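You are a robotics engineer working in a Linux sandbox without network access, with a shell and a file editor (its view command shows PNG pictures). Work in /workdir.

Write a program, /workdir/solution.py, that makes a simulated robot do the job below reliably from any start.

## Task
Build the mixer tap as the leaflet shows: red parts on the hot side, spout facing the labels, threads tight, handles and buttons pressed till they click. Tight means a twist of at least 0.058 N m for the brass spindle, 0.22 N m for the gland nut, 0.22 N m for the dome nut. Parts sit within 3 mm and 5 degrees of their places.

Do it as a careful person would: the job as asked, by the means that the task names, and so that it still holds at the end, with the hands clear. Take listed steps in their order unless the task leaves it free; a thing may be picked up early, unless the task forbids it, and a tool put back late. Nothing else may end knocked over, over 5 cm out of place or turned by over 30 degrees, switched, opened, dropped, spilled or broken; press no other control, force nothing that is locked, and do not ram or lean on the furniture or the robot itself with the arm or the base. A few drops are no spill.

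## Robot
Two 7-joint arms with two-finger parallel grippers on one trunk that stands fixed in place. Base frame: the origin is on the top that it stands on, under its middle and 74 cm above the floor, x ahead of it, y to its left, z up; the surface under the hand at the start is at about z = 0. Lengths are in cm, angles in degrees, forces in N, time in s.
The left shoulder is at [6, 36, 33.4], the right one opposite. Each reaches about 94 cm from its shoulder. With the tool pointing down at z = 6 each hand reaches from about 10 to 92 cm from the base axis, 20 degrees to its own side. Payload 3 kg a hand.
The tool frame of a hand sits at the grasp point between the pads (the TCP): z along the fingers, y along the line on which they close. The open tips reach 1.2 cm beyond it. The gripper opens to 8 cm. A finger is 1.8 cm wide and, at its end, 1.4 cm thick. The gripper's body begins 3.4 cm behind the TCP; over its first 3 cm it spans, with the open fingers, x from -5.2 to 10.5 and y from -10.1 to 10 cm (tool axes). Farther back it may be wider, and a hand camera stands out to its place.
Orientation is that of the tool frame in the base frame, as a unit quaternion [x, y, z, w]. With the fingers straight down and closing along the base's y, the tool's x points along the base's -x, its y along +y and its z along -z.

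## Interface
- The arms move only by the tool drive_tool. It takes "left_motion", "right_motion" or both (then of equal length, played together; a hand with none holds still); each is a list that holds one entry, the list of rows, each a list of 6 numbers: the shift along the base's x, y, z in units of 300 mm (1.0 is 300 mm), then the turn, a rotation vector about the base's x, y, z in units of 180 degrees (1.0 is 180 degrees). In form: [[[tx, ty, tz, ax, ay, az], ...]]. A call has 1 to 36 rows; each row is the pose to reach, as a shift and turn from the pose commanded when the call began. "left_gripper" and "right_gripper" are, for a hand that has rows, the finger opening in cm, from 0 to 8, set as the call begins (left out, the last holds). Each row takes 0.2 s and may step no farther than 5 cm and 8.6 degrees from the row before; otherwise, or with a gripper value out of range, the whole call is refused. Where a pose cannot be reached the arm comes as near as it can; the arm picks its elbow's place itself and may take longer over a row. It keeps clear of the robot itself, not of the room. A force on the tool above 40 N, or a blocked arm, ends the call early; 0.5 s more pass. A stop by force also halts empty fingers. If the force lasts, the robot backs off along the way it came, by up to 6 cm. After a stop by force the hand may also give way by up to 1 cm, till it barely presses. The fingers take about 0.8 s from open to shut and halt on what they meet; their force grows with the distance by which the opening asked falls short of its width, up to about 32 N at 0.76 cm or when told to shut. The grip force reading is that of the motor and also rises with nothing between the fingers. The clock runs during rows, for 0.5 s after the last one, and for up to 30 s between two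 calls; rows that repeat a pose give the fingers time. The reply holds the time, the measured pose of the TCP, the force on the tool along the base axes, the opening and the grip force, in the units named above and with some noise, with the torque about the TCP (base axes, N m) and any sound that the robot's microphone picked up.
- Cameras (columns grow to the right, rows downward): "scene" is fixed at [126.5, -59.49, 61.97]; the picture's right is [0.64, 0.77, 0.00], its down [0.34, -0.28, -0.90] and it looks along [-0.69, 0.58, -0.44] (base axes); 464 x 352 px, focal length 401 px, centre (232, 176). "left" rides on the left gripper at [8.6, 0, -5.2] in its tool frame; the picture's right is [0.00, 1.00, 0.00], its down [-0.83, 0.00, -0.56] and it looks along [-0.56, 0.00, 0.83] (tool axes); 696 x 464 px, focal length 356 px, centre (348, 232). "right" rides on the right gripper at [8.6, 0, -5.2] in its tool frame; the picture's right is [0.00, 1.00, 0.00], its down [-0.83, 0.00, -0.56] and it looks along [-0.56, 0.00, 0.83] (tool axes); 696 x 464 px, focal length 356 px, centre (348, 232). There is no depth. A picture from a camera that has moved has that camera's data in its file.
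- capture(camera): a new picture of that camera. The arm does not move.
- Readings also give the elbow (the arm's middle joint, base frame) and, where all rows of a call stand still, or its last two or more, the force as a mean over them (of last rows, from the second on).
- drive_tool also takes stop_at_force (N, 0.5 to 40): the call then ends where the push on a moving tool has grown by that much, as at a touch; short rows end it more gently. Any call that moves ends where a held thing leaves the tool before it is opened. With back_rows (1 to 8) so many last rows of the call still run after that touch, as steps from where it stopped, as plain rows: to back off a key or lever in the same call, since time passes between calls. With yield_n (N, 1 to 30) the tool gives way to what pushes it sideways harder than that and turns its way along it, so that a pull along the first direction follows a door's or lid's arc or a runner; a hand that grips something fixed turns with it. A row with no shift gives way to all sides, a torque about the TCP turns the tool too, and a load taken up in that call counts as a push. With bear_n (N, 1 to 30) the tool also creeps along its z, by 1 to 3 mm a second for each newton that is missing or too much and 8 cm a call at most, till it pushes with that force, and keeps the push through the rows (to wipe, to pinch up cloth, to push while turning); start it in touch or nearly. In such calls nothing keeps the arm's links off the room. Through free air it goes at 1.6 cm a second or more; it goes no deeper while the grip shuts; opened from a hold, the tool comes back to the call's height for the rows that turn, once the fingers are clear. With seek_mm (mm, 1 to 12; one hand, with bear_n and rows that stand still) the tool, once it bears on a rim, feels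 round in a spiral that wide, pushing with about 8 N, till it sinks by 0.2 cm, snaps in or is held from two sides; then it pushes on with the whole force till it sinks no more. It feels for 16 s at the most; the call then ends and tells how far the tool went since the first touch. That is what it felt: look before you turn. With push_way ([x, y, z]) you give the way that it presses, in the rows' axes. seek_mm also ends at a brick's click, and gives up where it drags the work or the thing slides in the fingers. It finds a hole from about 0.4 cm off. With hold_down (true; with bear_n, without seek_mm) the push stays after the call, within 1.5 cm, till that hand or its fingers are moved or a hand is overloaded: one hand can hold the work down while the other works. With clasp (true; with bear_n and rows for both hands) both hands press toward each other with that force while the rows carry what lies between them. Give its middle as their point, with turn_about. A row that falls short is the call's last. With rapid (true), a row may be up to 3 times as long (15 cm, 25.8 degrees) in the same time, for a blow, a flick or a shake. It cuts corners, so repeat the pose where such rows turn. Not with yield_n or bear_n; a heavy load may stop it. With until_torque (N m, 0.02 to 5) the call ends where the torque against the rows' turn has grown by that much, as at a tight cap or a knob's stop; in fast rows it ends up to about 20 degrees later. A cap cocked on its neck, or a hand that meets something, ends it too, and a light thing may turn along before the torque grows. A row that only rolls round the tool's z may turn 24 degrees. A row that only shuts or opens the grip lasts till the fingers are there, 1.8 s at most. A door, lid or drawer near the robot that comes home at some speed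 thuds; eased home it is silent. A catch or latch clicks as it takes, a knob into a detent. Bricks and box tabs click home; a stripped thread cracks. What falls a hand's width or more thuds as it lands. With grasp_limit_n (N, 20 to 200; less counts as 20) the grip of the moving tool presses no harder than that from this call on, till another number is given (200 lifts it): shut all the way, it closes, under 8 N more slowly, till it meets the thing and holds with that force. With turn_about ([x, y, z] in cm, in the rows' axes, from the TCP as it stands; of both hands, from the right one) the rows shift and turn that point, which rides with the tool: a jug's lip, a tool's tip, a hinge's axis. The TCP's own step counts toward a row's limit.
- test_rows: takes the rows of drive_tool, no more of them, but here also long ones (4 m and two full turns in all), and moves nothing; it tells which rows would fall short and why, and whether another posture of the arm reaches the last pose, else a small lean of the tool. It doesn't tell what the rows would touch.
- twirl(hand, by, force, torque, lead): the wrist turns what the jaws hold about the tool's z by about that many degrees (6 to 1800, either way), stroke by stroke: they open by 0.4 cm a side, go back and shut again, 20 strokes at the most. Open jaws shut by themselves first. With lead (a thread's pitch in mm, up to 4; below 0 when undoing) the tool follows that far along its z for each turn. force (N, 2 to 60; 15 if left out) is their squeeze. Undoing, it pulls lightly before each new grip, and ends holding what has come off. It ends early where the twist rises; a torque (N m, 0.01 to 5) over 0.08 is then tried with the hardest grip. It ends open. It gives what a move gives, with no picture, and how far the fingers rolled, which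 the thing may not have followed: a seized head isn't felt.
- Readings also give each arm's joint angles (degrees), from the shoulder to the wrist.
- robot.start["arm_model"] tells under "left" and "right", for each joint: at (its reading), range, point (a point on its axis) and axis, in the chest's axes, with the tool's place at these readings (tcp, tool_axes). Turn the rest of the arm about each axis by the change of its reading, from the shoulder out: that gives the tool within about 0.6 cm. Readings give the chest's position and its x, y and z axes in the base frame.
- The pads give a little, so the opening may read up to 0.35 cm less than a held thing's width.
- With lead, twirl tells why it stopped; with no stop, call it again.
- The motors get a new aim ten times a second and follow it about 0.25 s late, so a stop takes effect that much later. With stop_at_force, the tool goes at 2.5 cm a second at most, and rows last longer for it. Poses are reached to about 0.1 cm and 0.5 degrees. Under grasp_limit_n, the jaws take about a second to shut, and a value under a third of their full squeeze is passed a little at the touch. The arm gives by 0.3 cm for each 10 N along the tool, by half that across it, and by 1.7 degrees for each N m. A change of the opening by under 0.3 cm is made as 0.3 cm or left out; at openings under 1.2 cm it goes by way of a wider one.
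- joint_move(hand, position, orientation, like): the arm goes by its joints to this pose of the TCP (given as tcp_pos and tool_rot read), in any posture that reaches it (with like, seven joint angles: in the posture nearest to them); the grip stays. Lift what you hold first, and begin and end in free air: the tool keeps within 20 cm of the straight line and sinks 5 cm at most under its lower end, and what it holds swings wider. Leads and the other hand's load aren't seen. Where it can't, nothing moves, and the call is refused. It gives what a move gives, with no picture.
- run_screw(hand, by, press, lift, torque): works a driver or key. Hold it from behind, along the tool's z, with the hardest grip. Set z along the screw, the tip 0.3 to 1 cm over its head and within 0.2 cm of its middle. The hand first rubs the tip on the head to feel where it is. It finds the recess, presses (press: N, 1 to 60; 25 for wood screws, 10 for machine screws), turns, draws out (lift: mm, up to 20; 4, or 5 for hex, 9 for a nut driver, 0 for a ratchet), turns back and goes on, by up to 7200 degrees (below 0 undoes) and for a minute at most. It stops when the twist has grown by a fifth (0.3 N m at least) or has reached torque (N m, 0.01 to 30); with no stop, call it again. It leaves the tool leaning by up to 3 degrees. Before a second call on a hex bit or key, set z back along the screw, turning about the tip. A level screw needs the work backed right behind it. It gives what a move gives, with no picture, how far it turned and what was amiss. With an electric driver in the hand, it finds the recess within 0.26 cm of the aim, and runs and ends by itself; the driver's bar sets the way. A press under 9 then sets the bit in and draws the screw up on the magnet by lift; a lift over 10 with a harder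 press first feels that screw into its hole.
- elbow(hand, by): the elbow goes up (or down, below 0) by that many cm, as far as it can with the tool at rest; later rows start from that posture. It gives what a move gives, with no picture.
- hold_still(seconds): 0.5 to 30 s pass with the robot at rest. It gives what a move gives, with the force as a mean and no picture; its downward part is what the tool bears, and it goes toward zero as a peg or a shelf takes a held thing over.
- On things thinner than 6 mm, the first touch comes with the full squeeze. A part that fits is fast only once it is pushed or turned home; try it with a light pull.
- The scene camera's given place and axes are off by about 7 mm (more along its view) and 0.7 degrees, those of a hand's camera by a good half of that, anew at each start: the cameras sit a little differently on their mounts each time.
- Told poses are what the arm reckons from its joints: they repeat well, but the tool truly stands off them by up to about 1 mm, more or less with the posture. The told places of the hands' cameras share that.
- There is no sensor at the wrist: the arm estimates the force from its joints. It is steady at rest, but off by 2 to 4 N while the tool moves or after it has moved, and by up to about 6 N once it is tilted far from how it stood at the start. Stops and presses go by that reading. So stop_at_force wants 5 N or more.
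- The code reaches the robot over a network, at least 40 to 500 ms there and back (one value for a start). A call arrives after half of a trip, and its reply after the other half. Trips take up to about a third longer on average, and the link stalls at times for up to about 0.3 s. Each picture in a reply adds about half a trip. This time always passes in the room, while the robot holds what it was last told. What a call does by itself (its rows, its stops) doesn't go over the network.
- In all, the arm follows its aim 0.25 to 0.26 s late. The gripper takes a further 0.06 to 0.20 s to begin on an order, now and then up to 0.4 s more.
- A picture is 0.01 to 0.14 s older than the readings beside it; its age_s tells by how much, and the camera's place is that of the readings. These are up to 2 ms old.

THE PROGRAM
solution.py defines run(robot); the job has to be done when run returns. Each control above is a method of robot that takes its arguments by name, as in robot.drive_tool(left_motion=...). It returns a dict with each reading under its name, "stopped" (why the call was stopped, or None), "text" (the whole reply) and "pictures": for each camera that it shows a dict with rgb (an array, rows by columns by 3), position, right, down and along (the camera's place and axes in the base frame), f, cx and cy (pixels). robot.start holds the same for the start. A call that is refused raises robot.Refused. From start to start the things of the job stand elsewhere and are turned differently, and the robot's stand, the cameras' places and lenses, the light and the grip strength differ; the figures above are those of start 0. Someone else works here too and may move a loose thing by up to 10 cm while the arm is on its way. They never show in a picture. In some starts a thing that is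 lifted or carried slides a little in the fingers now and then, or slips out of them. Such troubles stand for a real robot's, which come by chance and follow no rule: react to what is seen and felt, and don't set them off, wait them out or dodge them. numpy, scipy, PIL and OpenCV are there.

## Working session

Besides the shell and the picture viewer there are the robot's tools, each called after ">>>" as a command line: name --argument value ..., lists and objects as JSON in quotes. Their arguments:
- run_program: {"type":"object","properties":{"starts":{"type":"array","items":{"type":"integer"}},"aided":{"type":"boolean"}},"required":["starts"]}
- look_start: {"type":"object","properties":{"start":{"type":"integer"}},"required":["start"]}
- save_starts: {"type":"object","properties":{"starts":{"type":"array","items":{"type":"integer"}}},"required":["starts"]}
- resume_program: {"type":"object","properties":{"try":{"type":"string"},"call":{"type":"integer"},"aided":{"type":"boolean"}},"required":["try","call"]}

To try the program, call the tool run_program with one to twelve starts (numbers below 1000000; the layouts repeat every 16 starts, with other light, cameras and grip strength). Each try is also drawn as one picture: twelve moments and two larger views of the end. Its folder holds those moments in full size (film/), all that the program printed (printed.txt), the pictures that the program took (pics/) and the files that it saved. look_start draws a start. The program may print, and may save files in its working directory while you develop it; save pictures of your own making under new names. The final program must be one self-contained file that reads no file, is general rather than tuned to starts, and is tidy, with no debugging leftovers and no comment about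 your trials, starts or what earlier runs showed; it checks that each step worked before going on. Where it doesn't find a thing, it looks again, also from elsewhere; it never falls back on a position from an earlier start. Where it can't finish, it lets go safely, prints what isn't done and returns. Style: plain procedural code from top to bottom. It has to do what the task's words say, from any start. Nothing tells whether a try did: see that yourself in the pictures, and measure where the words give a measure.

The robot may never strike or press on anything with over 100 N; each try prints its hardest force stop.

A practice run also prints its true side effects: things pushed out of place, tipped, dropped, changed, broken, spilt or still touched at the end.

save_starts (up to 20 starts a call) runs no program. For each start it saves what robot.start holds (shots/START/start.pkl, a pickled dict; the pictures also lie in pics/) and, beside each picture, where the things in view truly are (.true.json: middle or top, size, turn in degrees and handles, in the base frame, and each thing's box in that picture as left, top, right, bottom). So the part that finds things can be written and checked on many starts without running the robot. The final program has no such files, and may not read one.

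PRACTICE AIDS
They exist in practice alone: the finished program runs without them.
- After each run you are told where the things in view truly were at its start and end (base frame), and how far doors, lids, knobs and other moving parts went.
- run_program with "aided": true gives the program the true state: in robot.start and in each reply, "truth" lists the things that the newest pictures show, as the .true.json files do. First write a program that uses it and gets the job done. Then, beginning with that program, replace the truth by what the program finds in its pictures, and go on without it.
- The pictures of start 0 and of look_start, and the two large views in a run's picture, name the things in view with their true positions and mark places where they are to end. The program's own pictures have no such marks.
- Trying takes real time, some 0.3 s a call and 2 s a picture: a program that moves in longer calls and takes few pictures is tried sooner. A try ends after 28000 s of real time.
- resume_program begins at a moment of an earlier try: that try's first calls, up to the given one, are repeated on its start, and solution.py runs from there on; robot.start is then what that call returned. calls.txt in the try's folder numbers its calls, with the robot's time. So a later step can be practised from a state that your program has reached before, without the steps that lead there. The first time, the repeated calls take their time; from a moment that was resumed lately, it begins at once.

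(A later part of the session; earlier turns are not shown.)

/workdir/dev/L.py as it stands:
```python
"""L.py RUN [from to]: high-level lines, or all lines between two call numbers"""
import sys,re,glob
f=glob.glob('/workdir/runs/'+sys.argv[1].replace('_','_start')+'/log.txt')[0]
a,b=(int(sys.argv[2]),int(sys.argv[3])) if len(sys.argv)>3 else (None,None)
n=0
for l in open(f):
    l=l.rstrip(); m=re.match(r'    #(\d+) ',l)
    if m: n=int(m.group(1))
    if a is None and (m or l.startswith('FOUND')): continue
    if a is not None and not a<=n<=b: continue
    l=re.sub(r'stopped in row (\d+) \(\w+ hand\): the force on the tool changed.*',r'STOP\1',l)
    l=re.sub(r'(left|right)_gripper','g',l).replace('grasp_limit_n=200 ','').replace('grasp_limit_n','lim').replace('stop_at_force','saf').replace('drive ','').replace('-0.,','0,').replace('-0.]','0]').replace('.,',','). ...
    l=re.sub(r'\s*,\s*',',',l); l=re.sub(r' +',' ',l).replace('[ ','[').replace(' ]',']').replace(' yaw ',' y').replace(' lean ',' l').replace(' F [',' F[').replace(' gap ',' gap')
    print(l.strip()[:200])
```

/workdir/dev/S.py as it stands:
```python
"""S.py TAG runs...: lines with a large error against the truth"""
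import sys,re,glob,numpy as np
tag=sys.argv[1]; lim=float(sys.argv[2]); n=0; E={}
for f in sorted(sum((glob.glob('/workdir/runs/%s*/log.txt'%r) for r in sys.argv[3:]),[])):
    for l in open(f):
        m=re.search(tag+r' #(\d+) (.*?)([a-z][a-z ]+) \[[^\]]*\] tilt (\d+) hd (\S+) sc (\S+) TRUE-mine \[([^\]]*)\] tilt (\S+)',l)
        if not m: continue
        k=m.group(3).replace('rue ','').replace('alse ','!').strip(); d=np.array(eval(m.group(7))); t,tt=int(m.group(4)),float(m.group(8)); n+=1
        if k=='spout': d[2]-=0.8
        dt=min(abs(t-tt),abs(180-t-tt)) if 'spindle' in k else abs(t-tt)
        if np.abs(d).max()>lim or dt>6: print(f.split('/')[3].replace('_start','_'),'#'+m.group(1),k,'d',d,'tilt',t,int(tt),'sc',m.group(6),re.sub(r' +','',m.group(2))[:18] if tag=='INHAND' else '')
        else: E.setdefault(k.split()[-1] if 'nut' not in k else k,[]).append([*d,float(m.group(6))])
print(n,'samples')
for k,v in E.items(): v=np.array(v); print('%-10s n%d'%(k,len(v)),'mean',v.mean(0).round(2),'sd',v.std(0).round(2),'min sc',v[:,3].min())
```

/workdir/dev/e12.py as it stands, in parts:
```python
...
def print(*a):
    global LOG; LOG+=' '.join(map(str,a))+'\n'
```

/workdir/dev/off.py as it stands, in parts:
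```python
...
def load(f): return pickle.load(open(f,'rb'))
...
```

```bash
cd /workdir; ./build.sh; cp -r src dev/src_029; cat dev/off.py dev/t11.py dev/t14.py dev/t15.py dev/P.sh; python dev/S.py INHAND 0.22 026; python dev/S.py LOCATE 0.28 026 | cut -c1-170
```

```text
1515 solution.py
"""offline access to the program"""
import sys,glob,pickle,time,os
sys.path.insert(0,'/workdir/dev')
src=''.join(open(f).read() for f in sorted(glob.glob('/workdir/src/[a-z]_*.py')))
exec(compile(src,'prog','exec'))
np.set_printoptions(suppress=True,linewidth=200,precision=2)
from data import truth_of,things
add_shapes()
def load(f): return pickle.load(open(f,'rb'))
def begin(folder):
    s=load(folder+'/start.pkl'); note(s); parts.clear(); body.clear(); leaflet.clear()
    for h in SIDE:
        tints[h]=np.ones(3); mounts[h]=np.zeros(6)
def V(f,h,d):
    x=load(f); note(x['r']); return view_of(h,x['pic'],d)
def draw(v,items,centre=None,scale=3,half=60):
    cs=project(v,np.asarray(centre if centre is not None else items[0][1]+items[0][2][:,2])).round()
    M=np.array([[scale,0,-(cs[0]-half)*scale],[0,scale,-(cs[1]-half)*scale]],float)
    im=cv2.warpAffine((255*(np.minimum(v['rgb'],255)[:,:,::-1]*(.6+.4*v['free'][...,None])/255)**.8).astype(np.uint8),M,(int(2*half*scale),)*2,flags=cv2.INTER_CUBIC)
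    for shape,p,R in items:
        for u in seen_contour(v,shape,p,R,2)[1]:
            u=M@[*u,1]; cv2.circle(im,(int(round(u[0]*4)),int(round(u[1]*4))),4,(255,0,255),-1,shift=2)
    return im
def sheet(t,cols,out='/workdir/v/a.png'):
    t=list(t)
    while len(t)%cols: t.append(np.zeros_like(t[0]))
    cv2.imwrite(out,np.vstack([np.hstack(t[i:i+cols]) for i in range(0,len(t),cols)]))
PAL=np.array([(60,90,60),(0,0,255),(255,60,0),(0,200,255),(0,0,0),(230,230,230)],np.uint8)
NAME={'swivel spout':'spout','fluted handle':'handle','gland nut':'gland nut','spout seal':'seal','dome nut':'dome nut','brass spindle':'spindle','red jumper valve':'red valve','black jumper valve':'black valve','brass washer':'washer','cone packing':'packing','red index button':'red button','blue index button':'blue button'}
def tmid(part):
    return part['p']+part['R']@[6.4,0,1.6] if part['kind']=='spout' else middle(part)
def nearest_truth(T,part):
    d=[(np.linalg.norm(np.subtract(q['centre'],tmid(part))),q) for q in T if NAME.get(q['name'])==part['kind']]
    return min(d,key=lambda x:x[0]) if d else (99,None)
import json
from PIL import Image
def RUN(r): return '/workdir/runs/'+r.replace('_','_start')
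_meta={}; _tints={}
def meta(r):
    if r not in _meta: _meta[r]={m['n']:m for m in load(RUN(r)+'/views.pkl')}
    return _meta[r]
def state(r,n):
    m=meta(r)[n]
    for g in ('mounts','body','leaflet'): globals()[g].clear(); globals()[g].update(m[g])
    parts[:]=[dict(p) for p in m['parts']]
    return m
def W(r,n,d=None):
    """the view of call n in run r (sets the state of that moment)"""
    m=state(r,n); h=m['hand']; f=sorted(glob.glob(RUN(r)+'/pics/*.png'),key=lambda f:int(os.path.basename(f).split('_')[0]))[3+list(meta(r)).index(n)][:-4]
    pic=json.load(open(f+'.json')); pic['rgb']=np.array(Image.open(f+'.png').convert('RGB'))
    now[h+'_finger_gap']=m['gap']
    R=Rotation.from_matrix(np.c_[pic['right'],pic['down'],pic['along']]).as_matrix()@MOUNT_AXES.T
    now[h+'_tcp_pos']=m['tcp'] if 'tcp' in m else np.array(pic['position'])-R@MOUNT-m['bias'][h]
    now[h+'_tool_rot']=Rotation.from_matrix(R).as_quat()
    for k in SIDE: now.setdefault(k+'_joint angles',[0]*7)
    if r not in _tints:
        _tints[r]=dict(left=np.ones(3),right=np.ones(3)); first=SV(r,0)
        if 'NOWB' not in os.environ:
            for k in SIDE: balance([v for v in first if v['hand']==k])
        _tints[r]=dict(tints); return W(r,n,d)
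    tints.update(_tints[r]); v=view_of(h,pic,d or m['d'])
    return v

def SV(r,first): 
    ns=[n for n in meta(r) if n>=first][:12]; return [W(r,n) for n in ns]
def alltruth(r,first):
    T={}
    for n in [n for n in meta(r) if n>=first][:12]:
        for q in meta(r)[n]['truth']:
            if q['name'] in NAME: T[(q['name'],tuple(np.round(q['centre'])))]=q
    return list(T.values())
"""t11.py runs: redo the close-up readings offline"""
import re
exec(open('dev/v1.py').read().split("if __name__")[0])
def samples(r):
    for l in open(RUN(r)+'/log.txt'):
        m=re.match(r'  LOCATE #(\d+) \w+ ([a-z ]+) \[',l)
        if m: yield int(m.group(1)),m.group(2)
def tilt_err(part,q):
    t=angle(part['R'][:,2],UP); tt=q['tilt']
    return min(abs(t-tt),abs(180-t-tt)) if part['kind'] in('spindle','washer','seal') else abs(t-tt)
if __name__=='__main__' and 't11' in sys.argv[0]:
  only=os.environ.get('K',''); E={}; lim=float(os.environ.get('LIM',.2)); t0=time.time(); N=0
  for r in sys.argv[1:]:
    for n,kind in samples(r):
        if only not in kind: continue
        Vs=closeups(r,n); part=target(r,n,kind); x=best_reading(Vs,part); N+=1
        if not x: print(r,n,kind,'none'); continue
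        dist,q=nearest_truth(meta(r)[n]['truth'],x)
        if q is None or np.linalg.norm(np.subtract(q['centre'],tmid(part)))>2.5: print(r,n,kind,'absent sc %.2f'%x['score']); continue
        d=np.subtract(q['centre'],tmid(x)); d[2]-=0.8*(kind=='spout')
        if np.abs(d).max()>lim or tilt_err(x,q)>4 or x['score']<.72 or (only and 'V' in os.environ): print(r,n,kind,'d',d,'tilt %.0f hd %.0f'%(angle(x['R'][:,2],UP),heading(x['R'][:,2])),q['tilt'],'sc %.2f'%x['score'],'at',q['centre'])
        else: E.setdefault(kind.split()[-1] if 'nut' not in kind else kind,[]).append([*d,x['score']])
  for k,v in E.items(): v=np.array(v); print('%-10s n%d'%(k,len(v)),'mean',v.mean(0),'sd',v.std(0),'min sc %.2f'%v[:,3].min())
  print('time each %.1f'%((time.time()-t0)/N))
"""t14.py runs: the first sweeps of the later searches offline; draws wrong finds and missed parts"""
exec(open('dev/off.py').read())
tiles=[]
for a in sys.argv[1:]:
    r=a.split(':')[0]; M=meta(r); ns=[n for n in M if M[n]['d']==29][12::12]; done={}
    if ':' in a: ns=[int(x) for x in a.split(':')[1:]]
    for n in ns:
        state(r,n); want=tuple(k for k in KINDS if missing(k))
        done[want]=done.get(want,0)+1
        if done[want]>int(os.environ.get('N',1)) and ':' not in a: continue
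        S=SV(r,n); T=alltruth(r,n); t0=time.time()
        parts[:] = [part for part in parts if part["state"] != "loose" or still_there(S, part)]
        old=list(parts); find_parts(S); new=[p for p in parts if not any(p is o for o in old)]
        print(r,n,'%.0fs'%(time.time()-t0),*['%s %.2f t%.0f%s |'%(p['kind'],p['score'],angle(p['R'][:,2],UP),' FALSE %s'%p['p'] if nearest_truth(T,p)[0]>1.5 else '') for p in new])
        for v in S: v['free'][3:-3,3:-3]=1
        for p in new:
            if nearest_truth(T,p)[0]>1.5: tiles+=[draw(v,[(KINDS[p['kind']]['shape'],p['p'],p['R'])],half=40) for v in showing(S,middle(p),2)]
        for q in T:
            if not any(NAME[q['name']]==p['kind'] and np.linalg.norm(tmid(p)-q['centre'])<1.5 for p in parts):
                print('   MISSED',q['name'],q['centre'],q['tilt'],q['yaw'])
                tiles+=[draw(v,[],np.array(q['centre']),half=40) for v in showing(S,np.array(q['centre']),2)]
if tiles: sheet(tiles,6,'/workdir/v/%s.png'%os.environ.get('O','a'))
"""t15.py run:n:kind ... : why a part is missed in a sweep"""
exec(open('dev/off.py').read())
tiles=[]
for a in sys.argv[1:]:
    r,n,kind=a.split(":"); n=int(n); S=SV(r,n); T=alltruth(r,n); spec=KINDS[kind]
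    if n==1: state(r,[k for k in meta(r) if meta(r)[k]["parts"]][0]); parts[:]=[p for p in parts if nearest_truth(T,p)[0]<1.5 and not (p["kind"]==kind and p["p"][0]>69)]
    q=[q for q in T if NAME[q['name']]==kind and not any(p['kind']==kind and np.linalg.norm(tmid(p)-q['centre'])<1.5 for p in parts)][0]; c=np.array(q['centre'])
    x, y, _ = np.moveaxis((level_plane(0) - body["right"][0]) @ body["right"][1], -1, 0)
    area = (abs(x - 4) < 24) & (abs(y) < 50) & (leaflet_map() < 3)
    mask_out(S, uprights() + [piece for part in parts for piece in pieces_of(part)])
    sp=spots(S,spec['colour'],0.9,fixture_map()+1.3,24,area); d=[np.linalg.norm((s-c)[:2]) for s in sp]; k=int(np.argmin(d))
    print(a,c,q['tilt'],'spot',k,'of',len(sp),'d %.1f'%d[k]); chart=obstacle_map(); best=None
    for tier,att in enumerate(attitudes(kind)):
        p=try_spot(S,chart,kind,sp[k] if d[k]<3 else c,*att); e,col=match(showing(S,sp[k] if d[k]<3 else c,3),spec['shape'],spec['colour'],p['p'],p['R'])
        print('   tier',tier,'sc %.2f e %.2f col %.2f tilt %.0f'%(p['score'],e[0],col[0],angle(p['R'][:,2],UP)),tmid(p)-c)
        if best is None or p['score']>best['score']: best=p
    tiles+=[draw(v,[(spec['shape'],best['p'],best['R'])],c,half=36) for v in showing(S,c,3)]
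sheet(tiles,6)
#!/bin/bash
# P.sh script args... : runs the script on two halves of the args in parallel
s=$1; shift; n=$(( ($#+1)/2 )); rm -f v/a.png v/b.png
O=a python $s "${@:1:$n}" > /tmp/a.txt 2>&1 & O=b python $s "${@:$((n+1))}" > /tmp/b.txt 2>&1; wait; cat /tmp/a.txt /tmp/b.txt
python -c "
import cv2,numpy as np
t=[x for x in (cv2.imread('v/a.png'),cv2.imread('v/b.png')) if x is not None]
if t: cv2.imwrite('v/a.png',np.vstack(t))" 2>/dev/null
026_64 #378 dome nut d [0.51 0.03 0.02] tilt 0 0 sc 0.88 0.[0.,0.,1.33][0.,
026_66 #226 packing d [0.1  0.04 0.13] tilt 0 7 sc 0.95 0.[-0.03,0.,0.67][
026_66 #378 spout d [ 0.02  0.41 -0.18] tilt 0 2 sc 1.03 0.[-0.02,0.,4.13][
026_66 #384 spout d [-0.03  0.5  -0.19] tilt 0 5 sc 1.03 0.[-0.02,0.,4.13][
026_66 #413 spout d [ 0.    0.38 -0.09] tilt 0 4 sc 1.03 0.[0.02,-0.,4.17][
026_70 #372 spout d [ 0.05 -0.08 -0.29] tilt 0 1 sc 0.79 0.[0.01,0.,4.04][-
026_73 #79 black valve d [ 0.06 -0.08 -0.4 ] tilt 0 0 sc 1.11 0.[0.01,-0.,3.55][
026_75 #140 spindle d [-0.27  0.11 -0.02] tilt 0 0 sc 1.05 0.[0.05,0.,5.17][-
026_76 #448 spout d [ 0.05  0.05 -0.51] tilt 0 1 sc 0.93 0.[0.01,-0.,4.13][
026_76 #482 spout d [ 0.   -0.   -0.32] tilt 0 2 sc 0.89 0.[0.,0.,4.07][0.,
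026_76 #509 dome nut d [ 0.05  0.04 -0.15] tilt 0 12 sc 0.90 0.[-0.,-0.,1.39][-
177 samples
valve      n21 mean [-0.02 -0.01  0.    1.04] sd [0.06 0.04 0.05 0.08] min sc 0.86
spindle    n43 mean [-0.01 -0.02  0.01  0.93] sd [0.07 0.06 0.07 0.14] min sc 0.7
washer     n21 mean [ 0.01 -0.   -0.    1.  ] sd [0.06 0.04 0.03 0.09] min sc 0.73
packing    n19 mean [ 0.   -0.02  0.02  0.86] sd [0.05 0.04 0.04 0.08] min sc 0.7
gland nut  n18 mean [-0.01 -0.01  0.04  0.92] sd [0.05 0.04 0.08 0.04] min sc 0.86
seal       n8 mean [0.02 0.   0.09 0.94] sd [0.04 0.06 0.05 0.04] min sc 0.88
spout      n7 mean [ 0.04  0.04 -0.01  0.98] sd [0.02 0.08 0.11 0.1 ] min sc 0.81
dome nut   n5 mean [-0.04 -0.03 -0.03  0.8 ] sd [0.04 0.02 0.02 0.12] min sc 0.59
handle     n12 mean [-0.02 -0.01 -0.01  0.82] sd [0.06 0.04 0.03 0.08] min sc 0.67
button     n12 mean [ 0.    0.01 -0.01  1.09] sd [0.06 0.04 0.03 0.06] min sc 0.98
026_64 #372 dome nut d [ 0.26 -0.51  0.  ] tilt 0 0 sc 0.88 
026_64 #414 !dome nut d [22.3  14.55  1.32] tilt 82 90 sc 0.93 
026_64 #438 !dome nut d [  2.91 -19.53  -0.89] tilt 85 90 sc 0.98 
026_64 #463 !dome nut d [-20.25  -1.27   1.25] tilt 67 90 sc 0.79 
026_64 #489 !dome nut d [22.23 14.51  1.1 ] tilt 82 90 sc 0.93 
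026_64 #513 !dome nut d [  2.78 -19.48  -0.95] tilt 89 90 sc 0.90 
026_64 #538 !dome nut d [  3.2  -18.55  -0.89] tilt 88 90 sc 0.79 
026_64 #564 dome nut d [22.81  2.12  1.16] tilt 55 90 sc 0.64 
026_64 #575 dome nut d [24.36  2.24  0.75] tilt 54 90 sc 0.77 
026_64 #586 !dome nut d [24.36  2.24  0.75] tilt 54 90 sc 0.77 
026_64 #611 !dome nut d [  2.94 -20.31  -2.03] tilt 85 90 sc 0.91 
026_64 #636 !dome nut d [-19.89  20.5    0.47] tilt 67 90 sc 0.87 
026_64 #661 !dome nut d [-20.16  12.57   1.26] tilt 64 90 sc 0.88 
026_64 #686 !dome nut d [  2.87 -19.49  -1.  ] tilt 85 90 sc 0.91 
026_64 #762 !dome nut d [  2.94 -18.53  -0.64] tilt 92 90 sc 0.84 
026_64 #788 !dome nut d [-19.8    1.71   0.35] tilt 66 90 sc 0.88 
026_64 #812 !dome nut d [  2.77 -19.73  -0.87] tilt 90 90 sc 1.03 
026_64 #837 !dome nut d [-20.08  14.7    1.19] tilt 64 90 sc 0.89 
026_64 #862 !dome nut d [-19.77   2.22   0.28] tilt 66 90 sc 0.84 
026_64 #886 !dome nut d [  2.81 -19.72  -0.88] tilt 88 90 sc 1.03 
026_66 #451 !spout d [6.86 3.92 2.23] tilt 86 2 sc 0.84 
026_66 #497 !spout d [ 6.64 -2.81  1.27] tilt 82 2 sc 0.80 
026_67 #211 !washer d [ 21.65 -51.69   6.52] tilt 51 0 sc 0.62 
026_67 #236 !washer d [ 12.4  -50.63   6.51] tilt 70 0 sc 1.06 
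026_67 #261 !washer d [ 24.34 -14.67   0.67] tilt 73 0 sc 0.82 
026_67 #306 !washer d [ 24.21 -13.01   0.87] tilt 70 0 sc 1.11 
026_67 #371 !washer d [ 20.77 -13.03   0.93] tilt 71 0 sc 1.06 
026_67 #396 !washer d [ 24.58 -14.83   1.59] tilt 76 0 sc 1.01 
026_67 #441 !washer d [ 13.35 -50.88   6.97] tilt 70 0 sc 1.18 
026_67 #466 !washer d [ 19.   -14.81   1.57] tilt 76 0 sc 1.01 
026_67 #511 !washer d [ 25.02 -13.09   1.13] tilt 69 0 sc 1.07 
026_67 #536 !washer d [ 18.99 -14.8    1.54] tilt 76 0 sc 1.03 
026_67 #581 !washer d [ 12.08 -50.72   6.63] tilt 70 0 sc 1.09 
026_67 #606 !washer d [ 24.15 -14.72   1.14] tilt 74 0 sc 0.95 
026_67 #651 !washer d [ 13.09 -50.89   7.4 ] tilt 68 0 sc 0.98 
026_67 #676 !washer d [ 24.52 -14.84   1.64] tilt 76 0 sc 1.00 
026_67 #721 !washer d [ 13.34 -50.87   6.97] tilt 70 0 sc 1.18 
026_67 #746 !washer d [ 18.92 -14.84   1.61] tilt 76 0 sc 1.00 
026_70 #366 spout d [-0.   -0.15 -0.3 ] tilt 5 7 sc 0.79 
026_73 #323 spout d [-0.3  -0.18  0.29] tilt 2 1 sc 0.81 
026_76 #388 !seal d [-4.14  2.75 -1.33] tilt 0 0 sc 0.83 
026_76 #503 dome nut d [ 0.04 -0.12 -0.14] tilt 8 18 sc 0.90 
026_76 #559 handle d [-0.03 -0.19  0.31] tilt 24 30 sc 0.75 
026_77 #295 !packing d [-0.1  -0.02 -1.57] tilt 0 0 sc 0.89 
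026_78 #372 !dome nut d [-3.55 -7.93  0.  ] tilt 0 0 sc 0.81 
026_79 #276 !gland nut d [3.11 5.77 0.15] tilt 0 0 sc 0.96 
026_79 #352 spout d [-0.07  0.13  0.3 ] tilt 3 0 sc 0.91 
229 samples
valve      n22 mean [-0.01 -0.03  0.    1.04] sd [0.04 0.04 0.   0.08] min sc 0.86
spindle    n25 mean [ 0.01 -0.01  0.04  0.92] sd [0.07 0.05 0.09 0.14] min sc 0.7
washer     n22 mean [ 0.   -0.02 -0.    1.  ] sd [0.03 0.04 0.05 0.09] min sc 0.73
packing    n20 mean [ 0.   -0.05  0.01  0.87] sd [0.04 0.04 0.03 0.08] min sc 0.7
gland nut  n20 mean [-0.01 -0.02  0.05  0.93] sd [0.04 0.03 0.05 0.04] min sc 0.86
seal       n29 mean [ 0.03 -0.03  0.03  0.91] sd [0.05 0.07 0.06 0.08] min sc 0.71
spout      n7 mean [-0.07  0.   -0.11  0.99] sd [0.07 0.11 0.09 0.08] min sc 0.89
dome nut   n11 mean [ 0.04 -0.01 -0.02  0.78] sd [0.12 0.11 0.03 0.13] min sc 0.59
!dome nut  n1 mean [ 0.07 -0.01 -0.04  0.6 ] sd [0. 0. 0. 0.] min sc 0.6
handle     n13 mean [ 0.01 -0.01  0.    0.83] sd [0.07 0.05 0.   0.08] min sc 0.67
button     n12 mean [-0.   -0.03  0.03  1.09] sd [0.04 0.05 0.   0.06] min sc 0.98
```

```bash
cd /workdir; cat dev/v1.py dev/v2.py | head -50; python dev/L.py 026_64 372 392; python dev/L.py 026_64 700 735
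```

```text
"""v1.py run:n:kind ... : the two close views ending at call n, with the part as the program had it and the colour map"""
exec(open('dev/off.py').read())
def closeups(r,n):
    ns=list(meta(r)); k=ns.index(n); Vs=[W(r,ns[k-1]),W(r,n)]; return Vs
def target(r,n,kind):
    v=W(r,n); c=eye_of(v)+v['R']@MOUNT_AXES[:,2]*meta(r)[n]['d']
    return min((p for p in parts if p['kind'].startswith(kind) and p['state']=='loose'),key=lambda p:np.linalg.norm(middle(p)-c))
if __name__=='__main__' and sys.argv[0].endswith('v1.py'):
    t=[]
    for a in sys.argv[1:]:
        r,n,kind=a.split(':'); n=int(n); Vs=closeups(r,n); part=target(r,n,kind); c=middle(part); S=KINDS[part['kind']]['shape']
        print(a,[np.round(match([v],S,KINDS[part['kind']]['colour'],part['p'],part['R']),2).ravel().tolist() for v in Vs])
        half=int(KINDS[part['kind']]['radius']*22+22)
        for v in Vs:
            t.append(cv2.resize(draw(v,[(S,part['p'],part['R'])] if v is Vs[1] else [],c,300/2/half,half),(300,300)))
        u=project(v,c).astype(int); t.append(cv2.resize(PAL[cv2.getRectSubPix(v['colours'],(2*half+1,2*half+1),(float(u[0]),float(u[1])))],(300,300),interpolation=0))
    sheet(t,6)
"""v2.py run:n ... : the two close views ending at call n, around the middle, and the colour map"""
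exec(open('dev/v1.py').read().split("if __name__")[0])
t=[]
for a in sys.argv[1:]:
    r,n=a.split(':'); n=int(n); Vs=closeups(r,n); half=int(os.environ.get('H',70))
    for v in Vs: t.append(cv2.resize(np.uint8(255*(np.minimum(v['rgb'],255)[232-half:232+half,348-half:348+half,::-1]/255)**.8),(220,220),interpolation=cv2.INTER_AREA if half>110 else cv2.INTER_CUBIC))
    if 'C' in os.environ: t.append(cv2.resize(PAL[v['colours'][232-half:232+half,348-half:348+half]],(220,220),interpolation=0))
sheet(t,6)
#373 t1103 l g=4.6 [60.71,28.35,5.25] y-45 l0 F[0,0,1] gap4.59
#374 t1105 l saf=6 [60.75,28.32,2.24] y-45 l0 F[0,1,1] gap4.59
#375 t1107 l g=0.0 [60.75,28.32,2.23] y-45 l0 F[0,1,1] gap3.54
#376 t1109 l saf=10 [60.72,28.3,4.63] y-45 l0 F[1,0,-1] gap3.54
PICK left fit cost 6 gap3.54 [0.,0.,1.33] [0,0,-1]
#377 t1112 l [50.49,-0.93,13.31] y0 l0 F[0,0,0] gap3.54
INHAND #378 0. [0.,0.,1.33] [0,0,-1] dome nut [50.49,-0.94,11.98] tilt 0 hd 111 sc 0.88 T-m [0.51,0.03,0.02] tilt 0
#379 t1114 l [50.5,-0.92,12.8] y0 l0 F[-1,0,0] gap3.54
#380 t1116 l saf=6 [50.55,-0.98,12.07] y0 l0 F[0,0,0] gap3.54 STOP6
#381 t1117 l saf=6 [50.55,-0.98,12.04] y0 l0 F[0,1,0] gap3.54 STOP3
IN dome nut foot 10.79
#382 t1140 twirl l force=30 by=400 torque=0.26 lead=1.5 [50.39,-0.9,11.68] y-90 l0 F[1,0,0] gap1.53 rolled 270.0 | strokes: 2 | stopped: the grip shut on nothing
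#383 t1141 l g=2.73 [50.41,-0.91,11.76] y-90 l0 F[1,0,-1] gap2.72
#384 t1142 l [50.38,-0.9,15.06] y-90 l0 F[0,0,-2] gap2.72
#385 t1143 l g=0.0 [50.45,-0.94,15.04] y-90 l0 F[0,0,-1] gap0.00
#386 t1144 l g=0.0 [50.45,-0.94,15.04] y-90 l0 F[0,0,-1] gap0.00
#387 t1146 l saf=6 [50.43,-1.01,12.53] y-90 l0 F[-1,2,0] gap0.00
!! TROUBLE fit_part the dome nut is not at its site
#388 t1147 l g=1.2 [50.43,-1.,12.53] y-90 l0 F[-1,2,0] gap1.19
#389 t1149 l [50.38,-0.96,16.48] y-90 l0 F[0,1,-2] gap1.19
#390 t1152 l [45.98,47.04,30.04] y-0 l0 F[-1,-1,0] gap1.19
#391 t1155 l+r g=8.0 g=8.0 [44.3,11.11,21.9] y-0 l34 F[-3,2,-2] gap7.99
#701 t1722 l+r g=8.0 g=8.0 [57.46,29.03,22.57] y0 l26 F[0,2,-1] gap7.99
#704 t1724 l+r g=8.0 g=8.0 [46.18,28.99,21.84] y-0 l34 F[-1,1,-2] gap7.99 the left upper arm leant on something,up to 12 N
FOUND handle [34.92,25.23,-0.0] tilt 0 hd 141 sc 1.01
FOUND handle [64.08,-23.24,0.9] tilt 0 hd -124 sc 0.99
FOUND red button [71.32,19.76,0.9] tilt 0 hd 139 sc 0.90
FOUND blue button [47.46,-27.7,0.9] tilt 0 hd 169 sc 1.08
FOUND dome nut [57.4,-10.96,2.7] tilt 89 hd 102 sc 0.74
SCORES han1.01 han0.99 red0.90 blu1.08 dom0.74 MISSING [] cpu 265
#707 t1750 r [45.95,-47.02,30.06] y-0 l1 F[-2,0,0] gap7.99 the left upper arm leant on something,up to 11 N
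#708 t1755 l g=8.0 [57.91,-9.4,11.57] y-137 l0 F[1,-1,-1] gap7.99 the left upper arm leant on something,up to 11 N
#710 t1760 l g=8.0 [56.34,-9.62,11.53] y-17 l0 F[0,1,0] gap7.99
LOCATE #711 True dome nut [57.36,-10.99,2.75] tilt 89 hd 101 sc 0.71 T-m [0.03,0.01,-0.07] tilt 90
#712 t1765 l g=4.62 [56.94,-9.03,15.54] y-79 l20 F[1,1,1] gap4.59
#713 t1769 l saf=6 [56.98,-9.01,6.92] y-79 l20 F[0,0,1] gap4.59 STOP19
#714 t1770 l saf=6 [56.98,-9.,6.89] y-79 l20 F[1,1,0] gap4.59 STOP2
!! TROUBLE fit_part the left hand did not get to its place
#715 t1772 l g=5.79 [56.99,-8.99,6.89] y-79 l20 F[2,1,1] gap5.78
#716 t1773 l [56.75,-7.66,10.65] y-79 l20 F[1,0,-1] gap5.81
#717 t1777 l g=8.0 [56.35,-9.67,11.66] y-19 l0 F[1,2,-1] gap7.99
#719 t1781 l g=8.0 [57.47,-9.17,11.63] y-109 l0 F[1,0,1] gap7.99
LOCATE #720 True dome nut [57.38,-10.96,2.73] tilt 89 hd 103 sc 0.62 T-m [0.04,-0.01,-0.06] tilt 90
#721 t1785 l g=4.62 [56.93,-8.97,15.54] y-77 l20 F[1,1,1] gap4.59
#722 t1789 l saf=6 [56.99,-8.97,8.05] y-77 l20 F[2,2,0] gap4.59 STOP17
#723 t1790 l saf=6 [56.94,-9.03,8.1] y-77 l20 F[1,1,2] gap4.59 STOP2
!! TROUBLE fit_part the left hand did not get to its place
#724 t1791 l g=5.79 [56.93,-9.01,8.08] y-77 l20 F[1,0,0] gap5.81
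#725 t1793 l [56.61,-7.71,11.82] y-77 l20 F[0,1,0] gap5.81
#726 t1796 l g=8.0 [56.26,-9.62,11.52] y-17 l0 F[0,1,0] gap7.99
#728 t1800 l g=8.0 [57.44,-9.06,11.63] y-107 l0 F[0,0,0] gap7.99
LOCATE #729 True dome nut [57.33,-10.97,2.75] tilt 90 hd 102 sc 0.60 T-m [0.07,-0.01,-0.04] tilt 90
#730 t1804 l g=4.62 [56.93,-9.01,15.55] y-78 l20 F[1,1,0] gap4.59
#731 t1809 l saf=6 [56.94,-9.02,7.04] y-78 l20 F[1,0,1] gap4.59 STOP19
#732 t1810 l saf=6 [56.94,-9.02,7.03] y-78 l20 F[1,0,1] gap4.59 STOP2
!! TROUBLE fit_part the left hand did not get to its place
#733 t1811 l g=5.79 [56.96,-9.,7.04] y-78 l20 F[2,0,0] gap5.78
#734 t1812 l [56.64,-7.67,10.77] y-78 l20 F[1,1,0] gap5.81
#735 t1816 l g=8.0 [57.78,-9.36,11.58] y-139 l0 F[0,1,-1] gap7.99
```

```bash
cd /workdir; for r in runs/02[2-6]_*; do n=$(grep -c -E 'leant|rammed|struck|knock' $r/log.txt 2>/dev/null); [ "$n" != 0 ] && [ -n "$n" ] && echo $r $n && grep -m2 -E 'leant|rammed|struck|knock' $r/log.txt | sed 's/  */ /g' | cut -c1-260; done; ls runs/026_start64; grep -n -m3 -B2 -A2 leant runs/026_start64/calls.txt | cut -c1-300; H=50 python dev/v2.py 026_64:372 026_64:711
```

```text
runs/023_start51 4
 #107 t200 drive l stop_at_force=6 [37.07, 6.27, 2.63] yaw -180 lean 0 F [1.,0.,0.] gap 2.89 the left forearm leant on something, up to 17 N | stopped in row 6 (left hand): the arm was blocked; the commanded pose is now the measured one
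 #108 t202 drive l stop_at_force=6 [37.08, 6.27, 1.72] yaw -180 lean 0 F [-0., 2., 0.] gap 2.89 the left forearm leant on something, up to 14 N | stopped in row 4 (left hand): the arm was blocked (forearm on something outside); the commanded pose is now the me
runs/026_start64 5
 #704 t1724 drive l+r left_gripper=8.0 right_gripper=8.0 [46.18,28.99,21.84] yaw -0 lean 34 F [-1., 1.,-2.] gap 7.99 the left upper arm leant on something, up to 12 N
 #707 t1750 drive r [ 45.95,-47.02, 30.06] yaw -0 lean 1 F [-2., 0., 0.] gap 7.99 the left upper arm leant on something, up to 11 N
calls.txt
film
film.png
log.txt
pics
printed.txt
solution.py
views.pkl
```

View /workdir/v/a.png

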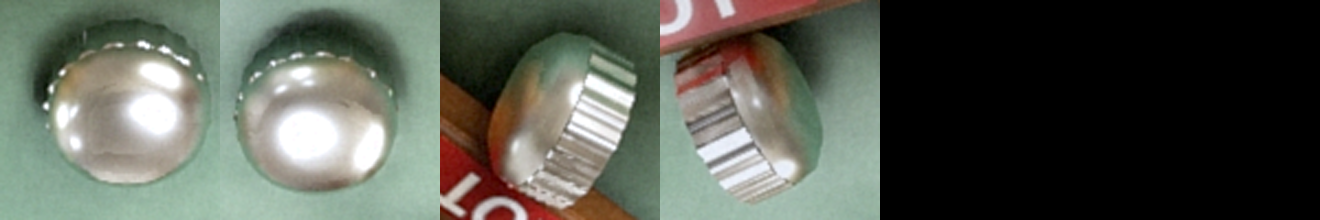

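```bash
cd /workdir; ls runs/026_start64/film; sed -n 700,708p runs/026_start64/calls.txt | cut -c1-200; grep -n "leant" runs/026_start64/log.txt | sed 's/  */ /g' | cut -c1-150; python dev/L.py 026_64 676 704 | grep -v FOUND | cut -c1-120; python - <<'EOF'
import pickle
s=pickle.load(open('/workdir/shots/0/start.pkl','rb'))
print(s['arm_model']['left'])
print([k for k in s])
EOF
```

```text
00_0s.png
01_41s.png
02_117s.png
03_189s.png
04_329s.png
05_479s.png
06_659s.png
07_978s.png
08_1277s.png
09_1573s.png
10_1843s.png
11_2152s.png
700 1720.1 s capture
701 1721.6 s drive_tool
702 1721.8 s capture
703 1722.2 s capture
704 1723.8 s drive_tool
705 1724.0 s capture
706 1724.4 s capture
707 1750.4 s drive_tool
708 1755.2 s drive_tool
649: #704 t1724 drive l+r left_gripper=8.0 right_gripper=8.0 [46.18,28.99,21.84] yaw -0 lean 34 F [-1., 1.,-2.] gap 7.99 the left upper arm leant on s
656: #707 t1750 drive r [ 45.95,-47.02, 30.06] yaw -0 lean 1 F [-2., 0., 0.] gap 7.99 the left upper arm leant on something, up to 11 N
657: #708 t1755 drive l left_gripper=8.0 [57.91,-9.4 ,11.57] yaw -137 lean 0 F [ 1.,-1.,-1.] gap 7.99 the left upper arm leant on something, up to 11 
765: #855 t2030 drive l+r left_gripper=8.0 right_gripper=8.0 [45.29,24.07,21.86] yaw 0 lean 34 F [-2., 1.,-1.] gap 7.99 the left upper arm leant on so
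772: #858 t2047 drive l [46.01,47.06,30.02] yaw 0 lean 0 F [-1., 0.,-0.] gap 7.99 the left upper arm leant on something, up to 19 N
#676 t1675 l+r g=8.0 g=8.0 [56.53,24.05,22.54] y0 l26 F[-2,2,-1] gap7.99
#679 t1677 l+r g=8.0 g=8.0 [45.34,24.09,21.86] y0 l34 F[-2,1,-1] gap7.99
SCORES han1.01 han0.99 red0.90 blu1.08 dom0.91 MISSING [] cpu 239
#682 t1694 r [46.1,-46.76,29.98] y0 l0 F[-2,-1,0] gap7.99
#683 t1698 l g=8.0 [54.3,12.66,15.81] y-90 l0 F[0,1,0] gap7.99
#685 t1702 l g=8.0 [55.19,9.5,12.55] y180 l0 F[0,0,0] gap7.99
LOCATE #686 False dome nut [53.34,9.49,3.62] tilt 85 hd -0 sc 0.91 T-m [2.87,-19.49,-1.0] tilt 90
#687 t1708 l [47.14,42.14,27.73] y-23 l0 F[0,0,0] gap7.99
#688 t1709 l [46.,46.99,29.98] y0 l0 F[1,0,-1] gap7.99
#689 t1712 l+r g=8.0 g=8.0 [46.2,5.02,21.84] y-0 l34 F[-2,2,-1] gap7.99
#692 t1714 l+r g=8.0 g=8.0 [57.55,5.02,22.51] y-0 l26 F[-2,2,-1] gap7.99
#695 t1717 l+r g=8.0 g=8.0 [71.,4.98,23.75] y-0 l15 F[0,0,-2] gap7.99
#698 t1720 l+r g=8.0 g=8.0 [71.,29.06,23.77] y-0 l15 F[0,1,0] gap7.99
#701 t1722 l+r g=8.0 g=8.0 [57.46,29.03,22.57] y0 l26 F[0,2,-1] gap7.99
#704 t1724 l+r g=8.0 g=8.0 [46.18,28.99,21.84] y-0 l34 F[-1,1,-2] gap7.99 the left upper arm leant on something,up to 12
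SCORES han1.01 han0.99 red0.90 blu1.08 dom0.74 MISSING [] cpu 265
{'at': [18.44, 12.2, 4.42, 109.21, -1.11, 58.63, 23.33], 'range': [[-164.0, 164.0], [-99.0, 99.0], [-164.0, 164.0], [6.0, 174.0], [-164.0, 164.0], [-33.0, 179.0], [-209.0, 119.0]], 'point': [[6.0, 36.0, 0.0], [6.0, 36.0, 0.0], [12.34, 33.89, 30.89], [19.76, 30.74, 29.15], [53.88, 16.2, 16.2], [53.88, 16.2, 16.2], [61.96, 12.72, 5.5]], 'axis': [[0.0, 0.0, -1.0], [0.3162, 0.9487, 0.0], [-0.2005, 0.0669, -0.9774], [0.3868, 0.922, -0.0163], [-0.784, 0.3381, 0.5206], [0.3961, 0.9182, 0.0002], [0.0, -0.0002, 1.0]], 'slides': [False, False, False, False, False, False, False], 'tcp': [61.96, 12.72, -4.5], 'tool_axes': [[-1.0, 0.0, 0.0], [0.0, 1.0, 0.0002], [0.0, 0.0002, -1.0]]}
['stopped', 'text', 't', 'left_tcp_pos', 'left_tool_rot', 'left_force', 'left_torque', 'left_finger_gap', 'left_grasp_force', 'left_joint angles', 'left_elbow', 'right_tcp_pos', 'right_tool_rot', 'right_force', 'right_torque', 'right_finger_gap', 'right_grasp_force', 'right_joint angles', 'right_elbow', 'chest position', 'chest axes', 'pictures', 'arm_model']
```

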